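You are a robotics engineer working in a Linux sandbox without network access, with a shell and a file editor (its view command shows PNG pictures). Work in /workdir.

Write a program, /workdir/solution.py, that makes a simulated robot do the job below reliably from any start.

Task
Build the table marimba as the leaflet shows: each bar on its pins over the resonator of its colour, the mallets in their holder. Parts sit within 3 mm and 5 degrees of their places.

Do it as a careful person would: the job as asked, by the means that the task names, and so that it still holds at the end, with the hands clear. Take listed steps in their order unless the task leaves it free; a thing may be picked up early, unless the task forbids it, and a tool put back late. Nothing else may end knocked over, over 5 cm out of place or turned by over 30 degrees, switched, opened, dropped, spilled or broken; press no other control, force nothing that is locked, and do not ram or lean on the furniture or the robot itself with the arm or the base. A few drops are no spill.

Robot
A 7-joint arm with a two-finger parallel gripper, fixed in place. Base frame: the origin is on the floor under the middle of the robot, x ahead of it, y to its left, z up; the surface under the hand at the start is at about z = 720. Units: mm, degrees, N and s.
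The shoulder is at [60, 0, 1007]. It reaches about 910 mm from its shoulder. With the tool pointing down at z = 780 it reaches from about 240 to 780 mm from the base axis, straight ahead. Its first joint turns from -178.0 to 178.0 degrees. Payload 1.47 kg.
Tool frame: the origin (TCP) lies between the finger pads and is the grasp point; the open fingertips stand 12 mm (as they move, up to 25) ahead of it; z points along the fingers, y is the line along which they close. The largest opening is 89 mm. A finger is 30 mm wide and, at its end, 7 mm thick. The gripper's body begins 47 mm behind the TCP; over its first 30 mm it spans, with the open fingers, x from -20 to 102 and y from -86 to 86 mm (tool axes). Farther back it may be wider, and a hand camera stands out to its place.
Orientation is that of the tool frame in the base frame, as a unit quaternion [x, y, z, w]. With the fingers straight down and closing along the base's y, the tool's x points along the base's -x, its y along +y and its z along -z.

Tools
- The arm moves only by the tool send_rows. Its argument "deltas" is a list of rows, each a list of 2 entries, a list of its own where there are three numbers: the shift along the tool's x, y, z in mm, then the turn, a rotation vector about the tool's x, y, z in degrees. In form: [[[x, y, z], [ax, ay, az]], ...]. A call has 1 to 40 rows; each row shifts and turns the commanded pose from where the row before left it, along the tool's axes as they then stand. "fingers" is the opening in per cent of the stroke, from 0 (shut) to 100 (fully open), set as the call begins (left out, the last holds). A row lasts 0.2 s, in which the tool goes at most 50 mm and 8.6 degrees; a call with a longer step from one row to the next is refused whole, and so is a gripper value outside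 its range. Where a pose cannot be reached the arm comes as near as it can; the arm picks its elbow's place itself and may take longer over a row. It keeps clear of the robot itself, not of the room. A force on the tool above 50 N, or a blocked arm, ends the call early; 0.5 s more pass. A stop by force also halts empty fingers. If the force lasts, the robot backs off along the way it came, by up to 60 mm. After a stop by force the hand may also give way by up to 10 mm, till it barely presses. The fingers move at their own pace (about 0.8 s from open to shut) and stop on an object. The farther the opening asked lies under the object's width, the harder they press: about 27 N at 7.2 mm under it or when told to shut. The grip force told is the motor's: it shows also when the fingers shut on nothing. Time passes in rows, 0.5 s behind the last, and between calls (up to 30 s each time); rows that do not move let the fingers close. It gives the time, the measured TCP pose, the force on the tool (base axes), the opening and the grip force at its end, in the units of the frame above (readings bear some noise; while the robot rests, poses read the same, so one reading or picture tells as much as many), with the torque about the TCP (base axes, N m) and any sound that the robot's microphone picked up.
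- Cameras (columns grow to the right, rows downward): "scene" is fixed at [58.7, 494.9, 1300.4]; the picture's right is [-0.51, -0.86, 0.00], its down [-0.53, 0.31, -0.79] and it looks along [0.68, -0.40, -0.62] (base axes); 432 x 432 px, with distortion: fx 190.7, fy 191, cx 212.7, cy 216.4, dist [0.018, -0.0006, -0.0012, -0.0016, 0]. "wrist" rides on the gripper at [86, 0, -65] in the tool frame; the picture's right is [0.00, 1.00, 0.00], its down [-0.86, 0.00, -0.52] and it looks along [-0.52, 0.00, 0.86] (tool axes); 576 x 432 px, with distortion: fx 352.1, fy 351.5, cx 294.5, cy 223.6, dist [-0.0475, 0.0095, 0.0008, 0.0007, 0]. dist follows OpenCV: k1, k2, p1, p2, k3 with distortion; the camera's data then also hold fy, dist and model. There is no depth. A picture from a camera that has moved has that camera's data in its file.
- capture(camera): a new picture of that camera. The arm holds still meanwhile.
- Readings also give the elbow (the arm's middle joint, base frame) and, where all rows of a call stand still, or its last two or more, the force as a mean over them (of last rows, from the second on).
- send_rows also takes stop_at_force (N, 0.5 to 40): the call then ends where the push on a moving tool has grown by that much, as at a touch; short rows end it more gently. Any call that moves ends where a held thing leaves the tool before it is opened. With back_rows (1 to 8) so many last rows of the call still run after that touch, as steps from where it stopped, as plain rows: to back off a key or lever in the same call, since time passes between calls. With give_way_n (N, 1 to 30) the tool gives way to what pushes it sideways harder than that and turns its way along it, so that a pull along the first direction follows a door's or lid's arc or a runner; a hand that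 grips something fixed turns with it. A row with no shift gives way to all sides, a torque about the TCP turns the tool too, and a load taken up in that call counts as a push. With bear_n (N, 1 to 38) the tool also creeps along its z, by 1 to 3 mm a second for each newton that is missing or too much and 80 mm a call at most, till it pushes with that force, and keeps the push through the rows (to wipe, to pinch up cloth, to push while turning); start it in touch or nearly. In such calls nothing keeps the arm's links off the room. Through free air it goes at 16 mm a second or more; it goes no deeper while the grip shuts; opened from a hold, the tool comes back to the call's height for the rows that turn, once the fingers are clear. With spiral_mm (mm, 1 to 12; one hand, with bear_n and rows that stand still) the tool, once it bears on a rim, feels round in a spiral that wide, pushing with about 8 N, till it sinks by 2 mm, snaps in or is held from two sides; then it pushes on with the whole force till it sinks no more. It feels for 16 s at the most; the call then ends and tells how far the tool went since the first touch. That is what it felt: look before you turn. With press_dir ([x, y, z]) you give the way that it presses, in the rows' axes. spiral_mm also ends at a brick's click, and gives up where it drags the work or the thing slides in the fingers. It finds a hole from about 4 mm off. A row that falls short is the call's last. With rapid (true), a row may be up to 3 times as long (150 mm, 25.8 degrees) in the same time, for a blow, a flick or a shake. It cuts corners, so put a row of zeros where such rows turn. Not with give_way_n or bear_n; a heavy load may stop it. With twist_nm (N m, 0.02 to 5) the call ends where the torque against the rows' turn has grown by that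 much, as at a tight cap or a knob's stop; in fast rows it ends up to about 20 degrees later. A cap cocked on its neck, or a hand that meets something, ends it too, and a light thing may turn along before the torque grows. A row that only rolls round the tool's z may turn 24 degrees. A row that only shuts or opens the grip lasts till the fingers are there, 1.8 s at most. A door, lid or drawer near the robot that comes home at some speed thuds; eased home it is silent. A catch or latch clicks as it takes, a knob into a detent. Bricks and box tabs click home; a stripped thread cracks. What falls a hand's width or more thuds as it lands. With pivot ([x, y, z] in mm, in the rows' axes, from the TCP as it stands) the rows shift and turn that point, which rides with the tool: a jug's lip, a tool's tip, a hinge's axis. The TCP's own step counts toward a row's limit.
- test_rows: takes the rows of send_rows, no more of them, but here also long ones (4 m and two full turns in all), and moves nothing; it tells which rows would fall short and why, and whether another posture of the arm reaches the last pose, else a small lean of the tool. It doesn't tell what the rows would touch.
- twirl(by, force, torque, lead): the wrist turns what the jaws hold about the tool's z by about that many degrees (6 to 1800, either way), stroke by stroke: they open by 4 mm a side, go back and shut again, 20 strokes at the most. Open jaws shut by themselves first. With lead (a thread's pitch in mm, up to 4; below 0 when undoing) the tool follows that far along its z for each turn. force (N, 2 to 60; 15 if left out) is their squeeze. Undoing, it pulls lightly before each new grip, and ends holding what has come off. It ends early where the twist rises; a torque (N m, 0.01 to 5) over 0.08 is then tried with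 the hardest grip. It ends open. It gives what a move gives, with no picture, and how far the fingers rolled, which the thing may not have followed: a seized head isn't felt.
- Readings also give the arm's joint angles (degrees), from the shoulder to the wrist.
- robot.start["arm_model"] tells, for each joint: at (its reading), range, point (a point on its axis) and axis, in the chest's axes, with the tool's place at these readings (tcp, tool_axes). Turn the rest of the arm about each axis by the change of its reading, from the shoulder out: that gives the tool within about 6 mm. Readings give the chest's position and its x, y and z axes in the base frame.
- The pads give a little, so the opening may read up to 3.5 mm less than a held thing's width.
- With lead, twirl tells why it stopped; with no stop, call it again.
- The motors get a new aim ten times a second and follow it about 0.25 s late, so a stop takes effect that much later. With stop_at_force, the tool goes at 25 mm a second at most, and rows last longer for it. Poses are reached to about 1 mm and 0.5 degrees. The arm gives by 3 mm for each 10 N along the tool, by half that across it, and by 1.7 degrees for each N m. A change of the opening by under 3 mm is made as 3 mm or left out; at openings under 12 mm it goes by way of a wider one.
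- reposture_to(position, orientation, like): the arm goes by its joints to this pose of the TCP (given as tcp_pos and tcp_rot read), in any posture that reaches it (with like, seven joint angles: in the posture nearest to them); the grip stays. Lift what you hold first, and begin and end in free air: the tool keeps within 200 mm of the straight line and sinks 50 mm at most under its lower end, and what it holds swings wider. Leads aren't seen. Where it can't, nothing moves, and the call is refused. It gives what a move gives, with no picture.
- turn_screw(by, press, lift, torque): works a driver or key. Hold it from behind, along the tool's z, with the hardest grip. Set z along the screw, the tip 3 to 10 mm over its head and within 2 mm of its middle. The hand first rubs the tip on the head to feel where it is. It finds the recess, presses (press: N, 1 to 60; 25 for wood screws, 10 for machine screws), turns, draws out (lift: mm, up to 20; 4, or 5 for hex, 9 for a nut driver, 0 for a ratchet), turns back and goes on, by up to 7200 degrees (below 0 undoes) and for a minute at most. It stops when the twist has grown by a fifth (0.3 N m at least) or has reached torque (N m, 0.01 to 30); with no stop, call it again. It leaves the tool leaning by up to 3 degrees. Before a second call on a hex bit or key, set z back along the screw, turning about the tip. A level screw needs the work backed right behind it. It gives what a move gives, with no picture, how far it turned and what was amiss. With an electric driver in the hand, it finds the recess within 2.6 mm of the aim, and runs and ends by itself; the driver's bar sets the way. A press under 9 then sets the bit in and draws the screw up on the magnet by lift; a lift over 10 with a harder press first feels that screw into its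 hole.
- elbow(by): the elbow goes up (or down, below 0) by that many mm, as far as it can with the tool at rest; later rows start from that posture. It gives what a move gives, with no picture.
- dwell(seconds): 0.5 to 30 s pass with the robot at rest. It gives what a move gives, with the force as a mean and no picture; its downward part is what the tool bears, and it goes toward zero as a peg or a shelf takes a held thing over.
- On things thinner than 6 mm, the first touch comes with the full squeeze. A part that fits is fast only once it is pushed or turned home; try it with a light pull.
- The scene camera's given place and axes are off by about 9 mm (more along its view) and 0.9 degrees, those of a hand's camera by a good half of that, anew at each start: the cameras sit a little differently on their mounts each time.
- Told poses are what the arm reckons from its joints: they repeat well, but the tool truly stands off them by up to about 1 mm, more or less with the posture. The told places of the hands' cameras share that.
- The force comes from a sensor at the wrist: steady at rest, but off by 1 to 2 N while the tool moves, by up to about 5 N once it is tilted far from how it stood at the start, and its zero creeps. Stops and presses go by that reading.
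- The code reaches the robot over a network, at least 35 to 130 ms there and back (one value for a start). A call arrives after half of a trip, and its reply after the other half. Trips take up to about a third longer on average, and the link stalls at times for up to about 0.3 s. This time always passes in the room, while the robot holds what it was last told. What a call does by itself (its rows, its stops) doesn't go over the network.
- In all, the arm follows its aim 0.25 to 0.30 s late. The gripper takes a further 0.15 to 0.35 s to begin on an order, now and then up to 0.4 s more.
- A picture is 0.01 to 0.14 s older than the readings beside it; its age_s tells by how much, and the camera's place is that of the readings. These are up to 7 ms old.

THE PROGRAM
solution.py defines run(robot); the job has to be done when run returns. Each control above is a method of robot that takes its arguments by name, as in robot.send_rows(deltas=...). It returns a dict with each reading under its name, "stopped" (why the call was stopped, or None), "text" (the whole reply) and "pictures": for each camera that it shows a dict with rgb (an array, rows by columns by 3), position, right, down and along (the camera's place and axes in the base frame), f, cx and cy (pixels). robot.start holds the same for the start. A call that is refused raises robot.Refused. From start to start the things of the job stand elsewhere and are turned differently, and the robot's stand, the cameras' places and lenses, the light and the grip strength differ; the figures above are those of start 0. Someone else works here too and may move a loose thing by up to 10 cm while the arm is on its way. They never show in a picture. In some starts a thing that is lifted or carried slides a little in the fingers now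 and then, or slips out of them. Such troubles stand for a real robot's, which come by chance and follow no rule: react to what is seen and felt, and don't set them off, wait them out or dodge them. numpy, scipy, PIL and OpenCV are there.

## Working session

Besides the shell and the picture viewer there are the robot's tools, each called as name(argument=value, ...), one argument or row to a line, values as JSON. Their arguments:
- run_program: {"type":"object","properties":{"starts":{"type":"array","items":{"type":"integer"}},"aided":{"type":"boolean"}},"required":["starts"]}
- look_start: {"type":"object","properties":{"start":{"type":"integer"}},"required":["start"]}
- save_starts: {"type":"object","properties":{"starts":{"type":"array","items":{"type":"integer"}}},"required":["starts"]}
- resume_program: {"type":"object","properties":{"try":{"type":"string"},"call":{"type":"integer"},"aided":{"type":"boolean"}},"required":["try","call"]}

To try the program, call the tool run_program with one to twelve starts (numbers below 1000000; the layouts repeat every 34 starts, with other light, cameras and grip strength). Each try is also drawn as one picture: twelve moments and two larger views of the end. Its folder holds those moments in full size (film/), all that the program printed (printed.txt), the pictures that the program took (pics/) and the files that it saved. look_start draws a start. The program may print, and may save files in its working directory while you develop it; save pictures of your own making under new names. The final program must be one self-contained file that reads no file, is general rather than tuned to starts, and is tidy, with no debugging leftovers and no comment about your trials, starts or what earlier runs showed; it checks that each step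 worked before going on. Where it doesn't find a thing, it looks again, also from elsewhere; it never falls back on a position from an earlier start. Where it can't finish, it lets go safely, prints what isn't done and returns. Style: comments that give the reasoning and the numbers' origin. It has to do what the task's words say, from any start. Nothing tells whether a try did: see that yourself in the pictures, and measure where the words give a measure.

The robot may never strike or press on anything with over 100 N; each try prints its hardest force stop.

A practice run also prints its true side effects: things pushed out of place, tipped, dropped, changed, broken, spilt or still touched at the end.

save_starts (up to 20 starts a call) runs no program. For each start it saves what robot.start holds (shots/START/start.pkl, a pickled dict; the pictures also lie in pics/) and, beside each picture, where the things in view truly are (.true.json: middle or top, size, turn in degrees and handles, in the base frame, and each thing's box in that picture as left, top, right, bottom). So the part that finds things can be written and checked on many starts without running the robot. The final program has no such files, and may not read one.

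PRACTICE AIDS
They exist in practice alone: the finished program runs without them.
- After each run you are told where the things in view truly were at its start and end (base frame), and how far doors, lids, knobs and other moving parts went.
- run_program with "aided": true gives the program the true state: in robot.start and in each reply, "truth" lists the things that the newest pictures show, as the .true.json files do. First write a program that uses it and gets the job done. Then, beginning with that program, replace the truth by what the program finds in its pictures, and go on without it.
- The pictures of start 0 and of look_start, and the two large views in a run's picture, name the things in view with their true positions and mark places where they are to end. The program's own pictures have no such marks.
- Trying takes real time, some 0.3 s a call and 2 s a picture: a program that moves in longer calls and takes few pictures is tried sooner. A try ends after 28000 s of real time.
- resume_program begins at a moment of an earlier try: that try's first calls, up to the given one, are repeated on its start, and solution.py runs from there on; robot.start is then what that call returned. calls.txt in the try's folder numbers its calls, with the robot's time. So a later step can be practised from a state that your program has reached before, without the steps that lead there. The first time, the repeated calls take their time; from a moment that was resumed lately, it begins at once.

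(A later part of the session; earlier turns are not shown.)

```bash
cd /workdir && wc -l src/*.py && cat build.sh mk.sh && ls runs | tail -3 && cat src/a_geometry.py src/b_shapes.py
```

```text
   156 src/a_geometry.py
   254 src/b_shapes.py
   333 src/c_seeing.py
   232 src/d_finding.py
   201 src/e_arm.py
   225 src/f_grips.py
   694 src/g_job.py
  2095 total
#!/bin/bash
cd /workdir; cat src/[a-z]_*.py > ${1:-marimba.py}
#!/bin/bash
cd /workdir; ./build.sh; cat marimba.py tmp/debug.py > solution.py; python -m pyflakes marimba.py 2>/dev/null; python -c "import marimba"
037_start111
037_start112
037_start113
"""Builds the table marimba: resonators, front panel, pin rails, bars, mallets, in the leaflet's order.

Every part is a known solid. Colour says roughly where it is; fitting its edges to the wrist camera's
pictures says where it is to a few tenths of a millimetre, on the table, in the fingers and in its place.
Grips are chosen by trying the hand's shape against everything seen. Parts are lowered by feel.
Units are mm, degrees and N. A pose is a 4 x 4 matrix in the base frame unless said otherwise.
"""
import collections
import itertools

import cv2
import numpy as np
from scipy.spatial.transform import Rotation

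# ---------------------------------------------------------------------------------------------- geometry

X, Y, Z = np.eye(3)


def rot(vector):
    """The rotation matrix of a rotation vector in degrees."""
    return cv2.Rodrigues(np.radians(np.asarray(vector, float)))[0]


def rot_vector(matrix):
    return Rotation.from_matrix(matrix).as_rotvec(degrees=True)


def pose(place=(0, 0, 0), axes=np.eye(3)):
    matrix = np.eye(4)
    matrix[:3, :3], matrix[:3, 3] = axes, place
    return matrix


def turn(vector):
    return pose(axes=rot(vector))


def inverse(matrix):
    return pose(-matrix[:3, :3].T @ matrix[:3, 3], matrix[:3, :3].T)


def apply(matrix, points):
    """Carries points (n, 3) by one pose, or by each of a stack of poses."""
    return np.asarray(points, float) @ np.swapaxes(matrix[..., :3, :3], -1, -2) + (
        matrix[..., None, :3, 3] if matrix.ndim > 2 else matrix[:3, 3])


def nudge(matrix, shift, vector=(0, 0, 0)):
    """The pose shifted, and turned about its own origin, along the base's axes."""
    return pose(matrix[:3, 3] + shift, rot(vector) @ matrix[:3, :3])


def difference(start, end):
    """The shift and the turn, along the base's axes, that nudge start into end."""
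    return end[:3, 3] - start[:3, 3], rot_vector(end[:3, :3] @ start[:3, :3].T)


def apart(one, other):
    return tuple(np.linalg.norm(part) for part in difference(one, other))


def unit(vectors):
    return vectors / (np.linalg.norm(vectors, axis=-1, keepdims=True) + 1e-12)


def angle(one, other):
    return np.degrees(np.arccos(np.clip(unit(one) @ unit(other), -1, 1)))


class Boxes:
    """A set of oriented boxes: what hides things from the camera and what the hand may hit."""

    def __init__(self, middle, axes, half):
        self.middle, self.axes, self.half = middle, axes, half

    @staticmethod
    def of(spans):
        """From rows of (x0, x1, y0, y1, z0, z1)."""
        spans = np.array(spans, float).reshape(-1, 3, 2)
        return Boxes(spans.mean(2), np.tile(np.eye(3), (len(spans), 1, 1)), np.ptp(spans, axis=2) / 2)

    @staticmethod
    def join(sets):
        sets = [Boxes.of([])] + list(sets)
        return Boxes(*(np.concatenate([getattr(s, field) for s in sets]) for field in ("middle", "axes", "half")))

    def at(self, matrix):
        return Boxes(apply(matrix, self.middle), matrix[:3, :3] @ self.axes, self.half)

    def pick(self, which):
        return Boxes(self.middle[which], self.axes[which], self.half[which])

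    def grown(self, by):
        return Boxes(self.middle, self.axes, self.half + by)

    def lowest(self, poses):
        """The height of the lowest point, with the set carried to a pose or to each of many."""
        reach = (abs(poses[..., None, 2:3, :3] @ self.axes)[..., 0, :] * self.half).sum(-1)
        return (apply(poses, self.middle)[..., 2] - reach).min(-1)

    def tops_near(self, point, within):
        """The heights of the boxes that reach within so many mm of a point, seen from above."""
        span = np.einsum("mij,mj->mi", abs(self.axes), self.half)
        return (self.middle + span)[(abs(self.middle - point) < span + within)[:, :2].all(1), 2]

    def hide(self, eye, points):
        """Which points lie behind a box. Boxes are shrunk a little so that none hides its own surface."""
        if not len(points):
            return np.zeros(0, bool)
        rays = points - eye
        way = unit(rays.mean(0))
        to_box = self.middle - eye
        spread = np.arccos(np.clip(unit(rays) @ way, -1, 1)).max()
        size = np.arcsin(np.minimum(np.linalg.norm(self.half, axis=1) / np.linalg.norm(to_box, axis=1), 1))
        near = self.pick((np.arccos(np.clip(unit(to_box) @ way, -1, 1)) < spread + size) | (size > 1.5))
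        origin = np.einsum("mi,mij->mj", eye - near.middle, near.axes)[:, None]
        along = rays @ near.axes + 1e-9
        half = near.half[:, None] - 0.3
        one, other = (-half - origin) / along, (half - origin) / along
        enter, leave = np.minimum(one, other).max(2), np.maximum(one, other).min(2)
        return ((enter < leave) & (enter < 1) & (leave > 0)).any(0)

    def gaps(self, others, poses, far=25.0):
        """For this set carried to each of the poses, the least gap to the others (below 0: overlap).

        The gap is the widest one along the 15 separating axes of two boxes, so it never overstates.
        """
        poses = np.asarray(poses).reshape(-1, 4, 4)
        least = np.full(len(poses), float(far))
        middle = apply(poses, self.middle)
        radius = np.linalg.norm(self.half, axis=1)
        if not len(poses) or not len(others.middle):
            return least
        span = np.einsum("mij,mj->mi", abs(others.axes), others.half) + radius.max() + far
        others = others.pick(((others.middle + span > middle.min((0, 1))) &
                              (others.middle - span < middle.max((0, 1)))).all(1))
        local = np.einsum("nkmi,mij->nkmj", middle[:, :, None] - others.middle, others.axes)
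        outside = np.linalg.norm(np.maximum(abs(local) - others.half, 0), axis=3)
        n, k, m = np.nonzero(outside < radius[:, None] + far)
        t, a, b = local[n, k, m], others.half[m], self.half[k]
        r = np.swapaxes(others.axes[m], 1, 2) @ poses[n, :3, :3] @ self.axes[k]
        size = abs(r)
        gap = np.maximum((abs(t) - a - np.einsum("nij,nj->ni", size, b)).max(1),
                         (abs(np.einsum("ni,nij->nj", t, r)) - b - np.einsum("ni,nij->nj", a, size)).max(1))
        for i, j in itertools.product(range(3), repeat=2):
            i1, i2, j1, j2 = (i + 1) % 3, (i + 2) % 3, (j + 1) % 3, (j + 2) % 3
            length = np.hypot(r[:, i1, j], r[:, i2, j])
            cross = (abs(t[:, i2] * r[:, i1, j] - t[:, i1] * r[:, i2, j])
                     - a[:, i1] * size[:, i2, j] - a[:, i2] * size[:, i1, j]
                     - b[:, j1] * size[:, i, j2] - b[:, j2] * size[:, i, j1])
            gap = np.where(length > 0.01, np.maximum(gap, cross / np.maximum(length, 0.01)), gap)
        np.minimum.at(least, n, gap)
        return least


# ------------------------------------------------------------------------------------------------ shapes
# The kit's sizes are measured, by edge fits to pictures from many sides; they hold to about 0.2 mm.

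COLOURS = ["red", "orange", "yellow", "green", "teal", "blue", "purple"]    # the leaflet's order, left to right
PAINTS = COLOURS + ["rosewood", "mahogany", "pale", "felt", "black", "grey", "paper"]


class Shape:
    """A solid as the camera sees it (edges, painted spots) and as the hand meets it (boxes)."""

    def __init__(self, step):
        self.step = step        # spacing of the sample points on edges
        self.edges = []         # rows: point, tangent, the two faces' normals, 1 if it shows only as an outline
        self.spots = []         # rows: point, normal, index of the paint
        self.boxes = []
        self.droop = 0.0        # the slope of its z axis when it lies on its side, propped up by its thick end

    def line(self, start, end, one=Z, other=Z, outline=False):
        start, end = np.array(start, float), np.array(end, float)
        count = max(1, round(np.linalg.norm(end - start) / self.step))
        for share in (np.arange(count) + 1) / (count + 1):
            self.edges.append(np.r_[start + share * (end - start), unit(end - start), one, other, outline])

    def loop(self, corners, normal=Z):
        for start, end in zip(corners, np.roll(corners, -1, 0)):
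            self.line(start, end, normal, normal)

    def loft(self, rings, ends=(True, True), smooth=False):
        """The edges of a solid through rings of corners, given from the top down and anticlockwise."""
        rings = np.array(rings, float)
        ahead = np.roll(rings, -1, 1)
        sides = unit(np.cross(rings[1:] + ahead[1:] - rings[:-1] - ahead[:-1], (ahead - rings)[:-1]))
        faces = [np.tile(Z, (rings.shape[1], 1)), *sides, np.tile(-Z, (rings.shape[1], 1))]
        for level, corner in np.ndindex(rings.shape[:2]):
            last = level == len(rings) - 1
            if (level or ends[0]) and (not last or ends[1]):
                self.line(rings[level, corner], ahead[level, corner],
                          faces[level][corner], faces[level + 1][corner], smooth)
            if not last:
                self.line(rings[level, corner], rings[level + 1, corner],
                          sides[level, corner], sides[level, corner - 1], smooth)

    def block(self, x0, x1, y0, y1, z0, z1, foot=True):
        self.boxes.append((x0, x1, y0, y1, z0, z1))
        self.loft([oblong(x0, x1, y0, y1, z1), oblong(x0, x1, y0, y1, z0)], (True, foot))

    def paint(self, name, xs, ys, zs, normal=Z):
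        for point in itertools.product(xs, ys, zs):
            self.spots.append(np.r_[point, normal, PAINTS.index(name)])

    def paint_round(self, name, half, across, zs):
        """Spots on the four sides of a square tube."""
        for side in (1, -1):
            self.paint(name, [side * half], across, zs, side * X)
            self.paint(name, across, [side * half], zs, side * Y)

    def done(self):
        self.edges, self.spots = np.array(self.edges), np.array(self.spots).reshape(-1, 7)
        self.boxes = Boxes.of(self.boxes)
        self.corners = np.array(list(itertools.product(*zip(self.edges[:, :3].min(0), self.edges[:, :3].max(0)))))
        return self


def oblong(x0, x1, y0, y1, z):
    return np.array([(x0, y0, z), (x1, y0, z), (x1, y1, z), (x0, y1, z)], float)


def square(half, z, y=0):
    return oblong(-half, half, y - half, y + half, z)


def circle(radius, z, x=0, y=0, corners=12):
    way = np.arange(corners) * 2 * np.pi / corners
    return np.c_[x + radius * np.cos(way), y + radius * np.sin(way), np.full(corners, z)]


# The frame's origin is on the table, under its middle hole; x points away from the player and y to the left.
TABLE_Z = 720.0         # as the task says; the fit refines it
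TRAY_TOP, RACK_TOP, WALL_TOP, DOWEL_TOP, SLOT_FLOOR, HOLDER_TOP = 9.0, 124.0, 130.0, 141.0, 76.0, 87.0
PITCH = 45.0            # of holes, pins and bars
SLOT_X = -66.0
RAIL_X, RAIL_SLOPE = 40.0, 0.06     # the rails lie at x = +-(40 + 0.06 y)
RAIL_HOLE = 172.3
HOLDER_X, HOLDER_Y, HOLDER_DEPTH = 24.0, -197.0, 30.0


def frame_shape():
    shape = Shape(7)
    for side in (1, -1):
        inner, outer = side * 165.2, side * 178.8
        shape.boxes.append((-77.7, 77.7, *sorted((inner, outer)), 47, WALL_TOP))
        shape.loft([oblong(-77.7, 77.7, *sorted((inner, outer)), z) for z in (WALL_TOP, 47)], (True, False))
        slot = [(SLOT_X + dx, y, WALL_TOP) for dx, y in ((-3.8, inner), (-3.8, side * 170), (3.8, side * 170),
                                                         (3.8, inner))]
        for start, end in zip(slot, slot[1:]):
            shape.line(start, end)
        for x in (1, -1):
            shape.boxes.append((*sorted((x * 50, x * 78)), *sorted((inner, outer)), TRAY_TOP, 47))
            dowel = x * (RAIL_X + RAIL_SLOPE * side * 172)
            shape.boxes.append((dowel - 3.5, dowel + 3.5, side * 172 - 3.5, side * 172 + 3.5, WALL_TOP, DOWEL_TOP))
            shape.line((x * 24.95, 0, RACK_TOP), (x * 24.95, inner, RACK_TOP), Z, x * X)
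        shape.loop(circle(4.5, HOLDER_TOP, side * HOLDER_X, HOLDER_Y))
        shape.paint("mahogany", (-55, -15, 15, 70), [side * 172], [WALL_TOP])
        shape.paint("grey", (-30, 0), (side * 40, side * 90), [TRAY_TOP])
    for hole in range(-3, 4):
        shape.loop(square(13.6, RACK_TOP, hole * PITCH))
        shape.paint("mahogany", (-19, 19), [hole * PITCH], [RACK_TOP])
    shape.paint("mahogany", [0], np.arange(-2.5, 3) * PITCH, [RACK_TOP])
    shape.boxes += [(-25, 25, -165, 165, RACK_TOP - 7, RACK_TOP), (55, 63, -165, 165, 81, 100)]
    shape.block(-39.8, 39.8, -208, -178.8, 52, HOLDER_TOP)
    return shape.done()


def tray_boxes():
    """The table and the kit's tray, which holds the frame in corner blocks, about the frame's origin."""
    spans = [(-330, 480, -700, 700, -60, 0), (-230, 110, -450, 440, -10, TRAY_TOP),
             (-7, 37, 218, 427, 0, 39), (-7, 37, -392, -238, 0, 39), (-70, 30, -443, -417, 0, 39)]     # stands
    for x in (-88, -173):
        spans += [(x - 4, x + 4, 217, 425, 0, 16), (x - 4, x + 4, -394, -238, 0, 16)]    # ribs under the bars
    for x, y in itertools.product((1, -1), repeat=2):
        spans.append((*sorted((x * 64, x * 86)), *sorted((y * 164, y * 187)), 0, 19))    # corner blocks
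        spans.append((*sorted((-124 + x * 3.5, -124 + x * 10)), y * 125 - 16, y * 125 + 6, 0, 24))  # panel's clips
    return Boxes.of(spans)


COLLAR, TAPER = 13.5, 16.0


def resonator_shape(colour):
    """A square tube with a blunt point; the origin is in the middle of the collar's top, whose edges are bevelled."""
    length = 105 - 8 * COLOURS.index(colour)
    shape = Shape(4.5)
    shape.loft([square(15.7, 0), square(15.7, -COLLAR)])
    shape.loft([square(13, -COLLAR), square(13, TAPER - length), square(4, -length)], (False, True))
    shape.loop(square(10.25, 0))
    shape.boxes = [(-16, 16, -16, 16, -COLLAR, 0), (-13, 13, -13, 13, TAPER - length, -COLLAR),
                   (-8, 8, -8, 8, 7 - length, TAPER - length), (-4, 4, -4, 4, -length, 7 - length)]
    shape.paint(colour, (-13, 13), (-13, 0, 13), [0])
    shape.paint(colour, [0], (-13, 13), [0])
    shape.paint_round(colour, 16, (-11, 0, 11), [-COLLAR / 2])
    shape.paint_round("pale", 13, (-6, 6), np.linspace(-23, 20 - length, 3))
    shape.length, shape.ends = length, np.outer((-COLLAR, TAPER - length), Z)
    shape.droop = 3 / (length - COLLAR - TAPER)
    return shape.done()


def bar_shape(colour):
    """Lies along x; the origin is its middle."""
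    rank = COLOURS.index(colour)
    half, hole = 85.6 - 4.82 * rank, RAIL_X + RAIL_SLOPE * PITCH * (3 - rank)
    shape = Shape(6)
    shape.block(-half, half, -13.9, 13.9, -6, 6)
    for end, side in itertools.product((1, -1), repeat=2):
        shape.loop(circle(3.55, side * 6, end * hole, corners=10), side * Z)
        shape.line((end * 12.5, -14, side * 6), (end * 12.5, 14, side * 6), side * Z, side * Z)
        shape.paint(colour, [end * 7], (-8, 0, 8), [side * 6], side * Z)
        shape.paint(colour, [end * 7], [side * 14], [0], side * Y)
        shape.paint("rosewood", (end * 21, end * (half - 7)), (-8, 8), [side * 6], side * Z)
        shape.paint("rosewood", (end * 21, end * (half - 7)), [side * 14], [0], side * Y)
    shape.length, shape.ends = 2 * half, np.outer((hole, -hole), X)
    return shape.done()


PIN = 19.0      # how far a pin stands out of its rail


def rail_shape():
    """Lies along x; the origin is the middle of the wood."""
    shape = Shape(8)
    shape.block(-184, 184, -7, 7, -7, 7)
    shape.loop(oblong(-151, 151, -4, 4, 7.6))       # a strip of felt
    for end in (1, -1):
        shape.loop(circle(4.2, 7, end * RAIL_HOLE))
        shape.paint("pale", (end * 160, end * 180), [0], [7])
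        shape.paint("pale", np.arange(-160, 161, 40), [end * 7], [0], end * Y)
    for x in np.arange(-3, 4) * PITCH * RAIL_HOLE / 172:
        shape.loft([circle(2.05, z, x, corners=10) for z in (6 + PIN, 7.6)], smooth=True)
        shape.boxes.append((x - 1.4, x + 1.4, -1.4, 1.4, 7, 6 + PIN))
    shape.paint("felt", np.r_[np.arange(-3, 3) * PITCH + 15, np.arange(-3, 3) * PITCH + 30], [0], [7])
    shape.length, shape.ends = 368, np.outer((RAIL_HOLE, -RAIL_HOLE), X)
    return shape.done()


def panel_shape():
    """Stands along x on its long edge; the origin is its middle. Both faces bear the same inlay."""
    shape = Shape(8)
    shape.block(-168.9, 168.9, -3.05, 3.05, -24, 24)
    for side in (1, -1):
        shape.paint("pale", np.linspace(-160, 160, 12), [0], [side * 24], side * Z)
    shape.length, shape.ends = 338, np.outer((167, -167), X)
    return shape.done()


def mallet_shape():
    """A pointed 7 mm stick under a barrel-shaped head; the origin is the head's middle."""
    shape = Shape(9)
    shape.loft([circle(radius, z, corners=16) for radius, z in
                ((5.2, 11.5), (9.5, 10), (11.9, 6.2), (11.9, -6.5), (9.5, -10))], smooth=True)
    shape.loft([circle(radius, z, corners=16) for radius, z in ((3.5, -12), (3.5, -144.5), (1.5, -147))],
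               (False, True), smooth=True)
    shape.boxes = [(-8, 8, -8, 8, -10, 10), (-11, 11, -4.5, 4.5, -6.5, 6.5), (-4.5, 4.5, -11, 11, -6.5, 6.5),
                   (-2.4, 2.4, -2.4, 2.4, -147, -12)]
    shape.paint("black", (-5, 5), (-5, 5), [12])
    shape.paint_round("black", 11.5, [0], (-4, 4))
    shape.paint_round("pale", 3.5, [0], np.linspace(-30, -110, 4))
    shape.length, shape.ends, shape.droop = 159, np.zeros((1, 3)), 8.4 / 138
    return shape.done()


def leaflet_shape():
    """An A3 sheet on a stand; the origin is the middle of its lower edge and z runs up the sheet."""
    shape = Shape(12)
    shape.loop(np.array([(0, -210, 0), (0, 210, 0), (0, 210, 297), (0, -210, 297)]), -X)
    shape.paint("paper", [0], np.linspace(-200, 200, 15), (4, 75), -X)
    shape.paint("paper", [0], (-206, 206), np.linspace(20, 200, 6), -X)
    shape.boxes = [(0, 60, -212, 212, -5, 300)]
    return shape.done()


LEAFLET_LEAN = 28.5


FRAME, LEAFLET, TRAY, NOTHING = frame_shape(), leaflet_shape(), tray_boxes(), Boxes.of([])
BESIDE_TRAY = Boxes.of([(-330, 400, 465, 700, 0, 100), (-330, 400, -700, -460, 0, 100)])    # other things may lie here
OPEN_GROUND = Boxes.of([(-215, 200, -480, 490, -100, 100)])      # clear of the table's edges and of such things


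def fingertip(opening):
    """How far the fingertips stand ahead of the TCP: they ride on 55 mm links, from 12 mm when open to 25."""
    return np.sqrt(55 ** 2 - (opening / 2 - 9.04) ** 2) - 29.64


def finger_boxes(opening):
    """Each finger is a 7 mm plate with a narrower backing, a knuckle and a link (tool frame)."""
    tip, spans = fingertip(opening), []
    for side in (1, -1):
        for half, inner, outer, front, back in ((16, 0, 7, 2.5, 38), (13, 0, 7, 0, 2.5), (9, 7, 12.5, 10.5, 42),
                                                (14, 0, 21, 38, 58), (8, 10, 33, 48, 62), (8, 10, 43, 60, 90)):
            spans.append((-half, half, *sorted((side * (opening / 2 + inner), side * (opening / 2 + outer))),
                          tip - back, tip - front))
    return Boxes.of(spans)


# The palm, the wrist, the box on the palm's back and the camera on its bracket, which slants by 31 degrees.
PALM = Boxes.join([Boxes.of([(-30, 30, -57, 57, -90, -47), (-39, 39, -55, 55, -170, -90),
                             (-50, 50, -58, 58, -310, -170), (-62, -30, -19, 19, -128, -84)]),
                   Boxes.of([(-16, 16, -17, 17, -42, -8), (-78, -16, -8, 8, -37, -22)]).at(
                       pose((86.25, 0, -64.65), rot(-31.12 * Y)))])


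def hand_boxes(opening):
    return Boxes.join([finger_boxes(opening), PALM])
```

```bash
cd /workdir && cat src/c_seeing.py
```

```text
# ------------------------------------------------------------------------------------------------ seeing

# The wrist camera's place on the tool, as in the task; its axes are right, down and along.
MOUNT = pose((86.25, 0, -64.65), rot(-31.12 * Y) @ rot(90 * Z))

# Per paint: hue in degrees, its tolerance, the range of saturation and the range of brightness.
TINTS = {"red": (1, 6, 0.4, 1, 0.28, 1), "orange": (32, 5, 0.45, 1, 0.5, 1), "yellow": (54, 6, 0.4, 1, 0.45, 1),
         "green": (110, 26, 0.25, 1, 0.2, 1), "teal": (176, 14, 0.3, 1, 0.25, 1), "blue": (232, 17, 0.25, 1, 0.18, 1),
         "purple": (288, 18, 0.22, 1, 0.18, 1), "rosewood": (11, 7, 0.25, 0.9, 0.07, 0.78),
         "mahogany": (25, 5, 0.35, 0.7, 0.4, 1), "pale": (44, 14, 0.12, 0.75, 0.3, 1),
         "felt": (2, 7, 0.45, 0.9, 0.35, 0.85), "black": (0, 360, 0, 1, 0, 0.3), "grey": (0, 360, 0, 0.18, 0.3, 1),
         "paper": (0, 360, 0, 0.15, 0.55, 1)}


def facing(points, normals, eye):
    """The cosine between each normal and the way to the eye, or to each of several eyes."""
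    distance = np.sqrt((eye ** 2).sum(-1, keepdims=True) - 2 * eye @ points.T + (points ** 2).sum(1))
    return (eye @ normals.T - (points * normals).sum(1)) / distance


def edges_showing(edges, eye):
    """Which edge samples face the eye. A face seen all but edge on blurs its two edges into one: they are left out."""
    one, other = facing(edges[:, :3], edges[:, 6:9], eye), facing(edges[:, :3], edges[:, 9:12], eye)
    sharp = (np.maximum(one, other) > 0.1) & (abs(np.minimum(one, other) - 0.03) > 0.025)
    return np.where(edges[:, 12] > 0, one * other < 0, sharp)


def spots_showing(spots, eye):
    return facing(spots[:, :3], spots[:, 3:6], eye) > 0.25


def told_pose(data):
    axes = np.c_[data["right"], data["down"], data["along"]]
    return pose(data["position"], Rotation.from_matrix(axes).as_matrix())


class Picture:
    """A picture of the wrist camera. mount is its told pose on the tool, mount_error its true pose in the told one."""

    def __init__(self, data, opening, mount, mount_error):
        self.rgb = np.asarray(data["rgb"], np.float32)
        self.focal = np.array([data["f"], data.get("fy", data["f"])])
        self.centre = np.array([data["cx"], data["cy"]])
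        self.dist = np.array(data.get("dist", np.zeros(5)), float)
        self.size = np.array(self.rgb.shape[1::-1])
        self.told = told_pose(data)
        self.tool = self.told @ inverse(mount)
        self.camera = self.told @ mount_error
        self.fingers = finger_boxes(opening).grown(0.8).at(self.tool)
        self._paints = self._slopes = None

    @property
    def eye(self):
        return self.camera[:3, 3]

    def project(self, points):
        """Pixels of points, and which of them lie in the picture."""
        x, y, depth = (self.camera[:3, :3].T @ (points - self.eye).reshape(-1, 3).T).astype(np.float32)
        x, y = x / np.maximum(depth, 1), y / np.maximum(depth, 1)
        k1, k2, p1, p2, k3, fx, fy, cx, cy = np.r_[self.dist, self.focal, self.centre].tolist()
        r2 = np.minimum(x * x + y * y, 2)
        gain = 1 + r2 * (k1 + r2 * (k2 + r2 * k3)) + 2 * p1 * y + 2 * p2 * x
        column, row = (x * gain + p2 * r2) * fx + cx, (y * gain + p1 * r2) * fy + cy
        inside = (depth > 20) & (column > 3) & (row > 3) & (column < self.size[0] - 4) & (row < self.size[1] - 4)
        return np.c_[column, row].reshape(*points.shape[:-1], 2), inside.reshape(points.shape[:-1])

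    def rays(self, pixels):
        matrix = np.array([[self.focal[0], 0, self.centre[0]], [0, self.focal[1], self.centre[1]], [0, 0, 1]])
        flat = cv2.undistortPoints(np.asarray(pixels, float).reshape(-1, 1, 2), matrix, self.dist)[:, 0]
        return unit(np.c_[flat, np.ones(len(flat))] @ self.camera[:3, :3].T)

    def sees(self, points, boxes):
        return self.project(points)[1] & ~Boxes.join([boxes, self.fingers]).hide(self.eye, points)

    def clear_down_to(self, height, boxes):
        """The pixels through which the camera sees down to a height, worked out on an 8 pixel grid."""
        columns, rows = np.meshgrid(*(np.arange(4, size, 8) for size in self.size))
        rays = self.rays(np.c_[columns.ravel(), rows.ravel()])
        ends = self.eye + rays * np.clip((height - self.eye[2]) / np.minimum(rays[:, 2:], -0.1), 1, None)
        clear = ~Boxes.join([boxes, self.fingers]).hide(self.eye, ends).reshape(columns.shape)
        return cv2.resize(clear.astype(np.uint8), tuple(self.size), interpolation=cv2.INTER_NEAREST) > 0

    @property
    def paints(self):
        """Per paint, a map of how well each pixel agrees with it, from 0 to 1."""
        if self._paints is None:
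            hue, saturation, value = cv2.split(cv2.cvtColor(cv2.GaussianBlur(self.rgb / 255, (0, 0), 0.8),
                                                            cv2.COLOR_RGB2HSV))
            maps = []
            for name in PAINTS:
                middle, width, s0, s1, v0, v1 = TINTS[name]
                off = np.maximum(abs((hue - middle + 180) % 360 - 180) - width, 0) / 3
                if name == "orange":        # shade turns it towards red, and glare towards yellow
                    off[(saturation > 0.72) & (value > 0.45) & (hue > 19) & (hue < middle)] = 0
                    off[(value > 0.985) & (hue > middle) & (hue < 53)] = 0
                off += (np.maximum(np.where(value > 0.985, s0 / 2, s0) - saturation, 0) +
                        np.maximum(saturation - s1, 0)) / 0.1
                off += (np.maximum(v0 - value, 0) + np.maximum(value - v1, 0)) / 0.1
                maps.append(np.exp(-off * off).astype(np.float16))
            self._paints = np.array(maps)
        return self._paints

    @property
    def slopes(self):
        """Per direction (8 of them), a map of how much the colour steps that way within about 3 pixels."""
        if self._slopes is None:
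            soft = cv2.GaussianBlur(self.rgb, (0, 0), 1.0)
            across, down = (cv2.Sobel(soft, cv2.CV_32F, *order, scale=1 / 8) for order in ((1, 0), (0, 1)))
            xx, xy, yy = ((one * other).sum(2) for one, other in ((across, across), (across, down), (down, down)))
            strength = np.minimum(np.sqrt(xx + yy) / 16, 1)
            way = np.arctan2(2 * xy, xx - yy) / 2
            self._slopes = np.array([cv2.GaussianBlur(cv2.dilate(strength * np.cos(way - np.pi * k / 8) ** 8,
                                                                 np.ones((3, 3))), (0, 0), 1.5)
                                     for k in range(8)], np.float16)
        return self._slopes

    def edge_points(self, edges, at, boxes):
        """Of a shape's edge samples, those in sight: their index, pixel and normal in the picture."""
        points = apply(at, edges[:, :3])
        index = np.nonzero(edges_showing(edges, apply(inverse(at), self.eye)))[0]
        index = index[self.sees(points[index], boxes)]
        pixels = self.project(points[index])[0]
        tangents = unit(self.project(points[index] + edges[index, 3:6] @ at[:3, :3].T)[0] - pixels)
        return index, pixels, tangents[:, ::-1] * (1, -1)

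    def find_edges(self, pixels, normals, reach):
        """Along each normal, the offset to the best colour step within reach pixels (nan if there is none)."""
        if not len(pixels):
            return np.zeros(0)
        steps = np.arange(-reach - 1, reach + 1.01, 0.5)
        line = pixels[:, None] + steps[:, None] * normals[:, None]
        aside = normals[:, None, ::-1] * (1, -1)
        profile = sum(cv2.remap(self.rgb, (line + k * aside).astype(np.float32), None, cv2.INTER_CUBIC,
                                borderMode=cv2.BORDER_REPLICATE) for k in (-1, 0, 1)) / 3
        # Steps are taken relative to the brightness, so that edges in shade count as well.
        slope = np.linalg.norm(profile[:, 2:] - profile[:, :-2], axis=2)
        contrast = slope[:, 1:-1] / (0.35 + profile[:, 2:-2].max(2) / 255)
        peak = (slope[:, 1:-1] >= slope[:, 2:]) & (slope[:, 1:-1] >= slope[:, :-2]) & (contrast > 9)
        merit = peak * np.minimum(contrast, 40) * np.exp(-(steps[2:-2] / reach) ** 2)
        rows, best = np.arange(len(pixels)), merit.argmax(1)
        before, top, after = (slope[rows, best + k] for k in range(3))
        offset = steps[best + 2] + 0.25 * (before - after) / np.minimum(before - 2 * top + after, -1e-6)
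        return np.where(merit.max(1) > 0, offset, np.nan)

    def measure(self, shape, at, boxes, reach):
        """Edge samples found in the picture: their places, how far off each is (pixels), and how that
        changes as the point moves (pixels per mm, base axes)."""
        index, pixels, normals = self.edge_points(shape.edges, at, boxes)
        offset = self.find_edges(pixels, normals, reach)
        found = np.isfinite(offset)
        points = apply(at, shape.edges[index[found], :3])
        local = (points - self.eye) @ self.camera[:3, :3]
        scaled = normals[found] * self.focal / local[:, 2:]
        change = np.c_[scaled, -(scaled * local[:, :2]).sum(1) / local[:, 2]] @ self.camera[:3, :3].T
        return points, offset[found], change


def pose_rows(points, change, origin, axes=np.eye(3)):
    """How edge offsets change with a shift (mm) and a turn (degrees) about origin, both along axes."""
    return np.c_[change @ axes, np.radians(np.cross(points - origin, change)) @ axes]


def robust_step(rows, offsets, reach, stiffness, pull):
    """A Gauss-Newton step that heeds outliers little; a prior of that stiffness pulls it towards pull."""
    step = np.zeros(rows.shape[1])
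    for scale in (0.7, 0.4, 0.25):
        weight = 1 / (1 + ((offsets - rows @ step) / (scale * reach)) ** 2)
        step = np.linalg.solve(rows.T @ (rows * weight[:, None]) + np.diag(stiffness),
                               rows.T @ (weight * offsets) + stiffness * pull)
    return step


LOOSE = (8, 8, 8, 10, 10, 10)               # how far a pose may stray from its guess: mm along, degrees about
LEVEL = (8, 8, 2, 0.05, 0.05, 5)            # the same for a thing that stands on the table
FINE = (3, 2, 2)                            # search widths in pixels, one per round, from a good guess
WIDE = (7, 6, 4, 4, 3, 2, 2)


def fit(shape, guess, pictures, boxes, reaches=WIDE, play=LOOSE, axes=np.eye(3)):
    """Moves a shape till its edges lie on those of the pictures."""
    at = guess
    for reach in reaches:
        hiding = Boxes.join([boxes, shape.boxes.at(at)])
        points, offsets, change = (np.concatenate(part) for part in
                                   zip(*(picture.measure(shape, at, hiding, reach) for picture in pictures)))
        pull = (np.array(difference(at, guess)) @ axes).ravel()
        step = robust_step(pose_rows(points, change, at[:3, 3], axes), offsets, reach,
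                           1 / np.square(play, dtype=float), pull)
        at = nudge(at, axes @ step[:3], axes @ step[3:])
    return at


class Match:
    """How well pictures bear out a shape at a pose: shares of its edges and paints that are found."""

    def __init__(self, shape, at, pictures, boxes, within=1.0):
        hiding = Boxes.join([boxes, shape.boxes.at(at)])
        hits, edges, agreement, names = [], [], [], []
        points = apply(at, shape.spots[:, :3])
        for picture in pictures:
            index, pixels, normals = picture.edge_points(shape.edges, at, hiding)
            hits.append(np.nan_to_num(abs(picture.find_edges(pixels, normals, 2)), nan=9) < within)
            edges.append(shape.edges[index])
            showing = spots_showing(shape.spots, apply(inverse(at), picture.eye))
            index = np.nonzero(showing & picture.sees(points, hiding))[0]
            column, row = np.rint(picture.project(points[index])[0]).astype(int).T
            names.append(shape.spots[index, 6].astype(int))
            agreement.append(picture.paints[names[-1], row, column].astype(float))
        hits, edges, agreement, names = (np.concatenate(part) for part in (hits, edges, agreement, names))
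        self.count = len(hits)
        self.edges = hits.sum() / (len(hits) + 4)
        # A part that is long in x fits nearly as well when slid along itself; only the edges across its ends tell.
        across_ends = (abs(edges[:, 0]) > shape.corners[-1, 0] - 18) & (abs(edges[:, 3]) < 0.9)
        self.ends = hits[across_ends].sum() / (across_ends.sum() + 3)
        # The shape's first paint is the one that tells it from others; out of sight, it counts as doubtful.
        shares = [agreement[names == name].mean() for name in set(names) if (names == name).sum() > 2]
        self.paint = min(shares + [1.0 if (names == shape.spots[0, 6]).sum() > 2 else 0.2])
        self.score = self.edges + 0.4 * self.paint
        # A thing that is there shows over two thirds of its edges; by chance, up to about half are found.
        self.good = self.score > 0.92 and self.paint > 0.15
        # Shade and glare can spoil any colour. To confirm a part that is known to be there, its edges will do.
        self.confirms = self.good or (self.edges > 0.85 and self.count > 50)


class Search:
    """A quick and forgiving Match for many poses at once, all of them about the given height."""

    def __init__(self, shape, pictures, boxes, height):
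        self.shape, self.pictures, self.boxes = shape, pictures, boxes
        samples = 200 if shape.edges[:, 12].all() else 80       # of a round thing's edges few show at a time
        self.edges = shape.edges[np.random.default_rng(0).permutation(len(shape.edges))[:samples]]
        self.clear = [picture.clear_down_to(height + 35, boxes) for picture in pictures]

    def scores(self, poses):
        if len(poses) > 2000:
            return np.concatenate([self.scores(poses[k:k + 2000]) for k in range(0, len(poses), 2000)])
        edges, spots, sums = self.edges, self.shape.spots, np.zeros((4, len(poses)))
        for picture, clear in zip(self.pictures, self.clear):
            eyes = np.einsum("ni,nij->nj", picture.eye - poses[:, :3, 3], poses[:, :3, :3])

            def look(points, showing):
                pixels, inside = picture.project(apply(poses, points))
                column, row = np.moveaxis(np.rint(pixels * inside[..., None]).astype(int), -1, 0)
                return pixels, row, column, showing & inside & clear[row, column]

            pixels, row, column, seen = look(edges[:, :3], edges_showing(edges, eyes))
            tangent = picture.project(apply(poses, edges[:, :3] + edges[:, 3:6]))[0] - pixels
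            way = np.rint(np.arctan2(tangent[..., 0], -tangent[..., 1]) * 8 / np.pi).astype(int) % 8
            sums[:2] += (picture.slopes[way, row, column] * seen).sum(1, dtype=float), seen.sum(1)
            _, row, column, seen = look(spots[:, :3], spots_showing(spots, eyes))
            sums[2:] += (picture.paints[spots[:, 6].astype(int), row, column] * seen).sum(1, dtype=float), seen.sum(1)
        return sums[0] / (sums[1] + 8) + sums[2] / (sums[3] + 4)

    def best(self, poses, spread=(4, 4, 4, 6, 6, 6), keep=5):
        """The best few of the guesses that differ, each bettered by random trials (spread: mm, degrees)."""
        corners = apply(poses, self.shape.corners)
        scores, chosen = self.scores(poses), []
        while len(chosen) < keep and scores.max() > 0:
            chosen.append(scores.argmax())
            scores[np.linalg.norm(corners - corners[chosen[-1]], axis=2).max(1) < 15] = 0
        poses, random = poses[chosen or [0]], np.random.default_rng(0)
        for scale in (1, 1, 0.6, 0.35):
            steps = random.normal(size=(60, 6)) * spread * scale
            steps[0] = 0
            trials = np.repeat(poses[:, None], len(steps), 1)
            trials[..., :3, :3] = Rotation.from_rotvec(steps[:, 3:], degrees=True).as_matrix() @ trials[..., :3, :3]
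            trials[..., :3, 3] += steps[:, :3]
            scores = self.scores(trials.reshape(-1, 4, 4)).reshape(len(poses), -1)
            poses = trials[np.arange(len(poses)), scores.argmax(1)]
        return poses[np.argsort(-scores.max(1))], -np.sort(-scores.max(1))


def spread_over(places, turns):
    """Every one of the places with every one of the rotation matrices."""
    poses = np.tile(np.eye(4), (len(places), len(turns), 1, 1))
    poses[..., :3, :3], poses[..., :3, 3] = np.array(turns), np.array(places)[:, None]
    return poses.reshape(-1, 4, 4)


def lattice(*values):
    return np.array(list(itertools.product(*values)), float)


def find_frame(picture, near, reach, yaws):
    """The frame's pose as one picture has it, looked for within reach of a pose, and its Match."""
    steps = np.arange(-reach, reach + 1, 4.0)
    search = Search(FRAME, [picture], NOTHING, TABLE_Z + RACK_TOP)
    guesses = spread_over(near[:3, 3] + lattice(steps, steps, [0]), [rot(yaw * Z) @ near[:3, :3] for yaw in yaws])
    fits = [fit(FRAME, guess, [picture], NOTHING, play=(10, 10, 10, 0.7, 0.7, 2))
            for guess in search.best(guesses, (3, 3, 5, 0, 0, 1), keep=3)[0]]
    return max(((at, Match(FRAME, at, [picture], NOTHING)) for at in fits), key=lambda pair: pair[1].score)


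def calibrate(at, pictures):
    """Fits the frame's pose and the camera's seat on its mount together, to pictures from several sides.

    Each told camera pose may be off by itself too, by up to a millimetre. The mount is off by about 5 mm
    and half a degree, as the task says: too far for the edge search, so each picture is first lined up
    with the frame by itself. Gives the pose and the mount's error, or None.
    """
    used, own, mount_error = [], [], np.eye(4)
    for picture in pictures:
        picture.camera = picture.told
        seen_at, match = find_frame(picture, at, 24, [0])
        if match.edges > 0.75 and match.count > 80:
            error = inverse(picture.told) @ at @ inverse(seen_at) @ picture.told
            used.append(picture)
            own.append(np.r_[error[:3, 3], rot_vector(error[:3, :3])])
    if len(used) < 3:
        return None
    own = np.array(own)
    play = np.r_[20, 20, 5, 0.002, 0.002, 5, 8, 8, 8, 1, 1, 1, np.tile([0.4] * 3 + [0.07] * 3, len(used))]
    for reach in (4, 4, 3, 3, 2, 2):
        rows, offsets = [], []
        for k, picture in enumerate(used):
            picture.camera = picture.told @ pose(own[k, :3], rot(own[k, 3:])) @ mount_error
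            points, offset, change = picture.measure(FRAME, at, FRAME.boxes.at(at), reach)
            row = np.zeros((len(points), len(play)))
            row[:, :6] = pose_rows(points, change, at[:3, 3])
            row[:, 6:12] = row[:, 12 + 6 * k:18 + 6 * k] = -pose_rows(points, change, picture.eye,
                                                                      picture.camera[:3, :3])
            rows.append(row)
            offsets.append(offset)
        pull = -np.r_[0, 0, at[2, 3] - TABLE_Z, rot_vector(at[:3, :3])[:2], 0,
                      mount_error[:3, 3], rot_vector(mount_error[:3, :3]), own.ravel()]
        step = robust_step(np.vstack(rows), np.concatenate(offsets), reach, 1 / play ** 2, pull)
        at = nudge(at, step[:3], step[3:6])
        mount_error = mount_error @ pose(step[6:9], rot(step[9:12]))
        own += step[12:].reshape(-1, 6)
    for picture in pictures:
        if picture not in used:
            picture.camera = picture.told @ mount_error
    return (at, mount_error) if Match(FRAME, at, used, NOTHING).edges > 0.8 else None
```

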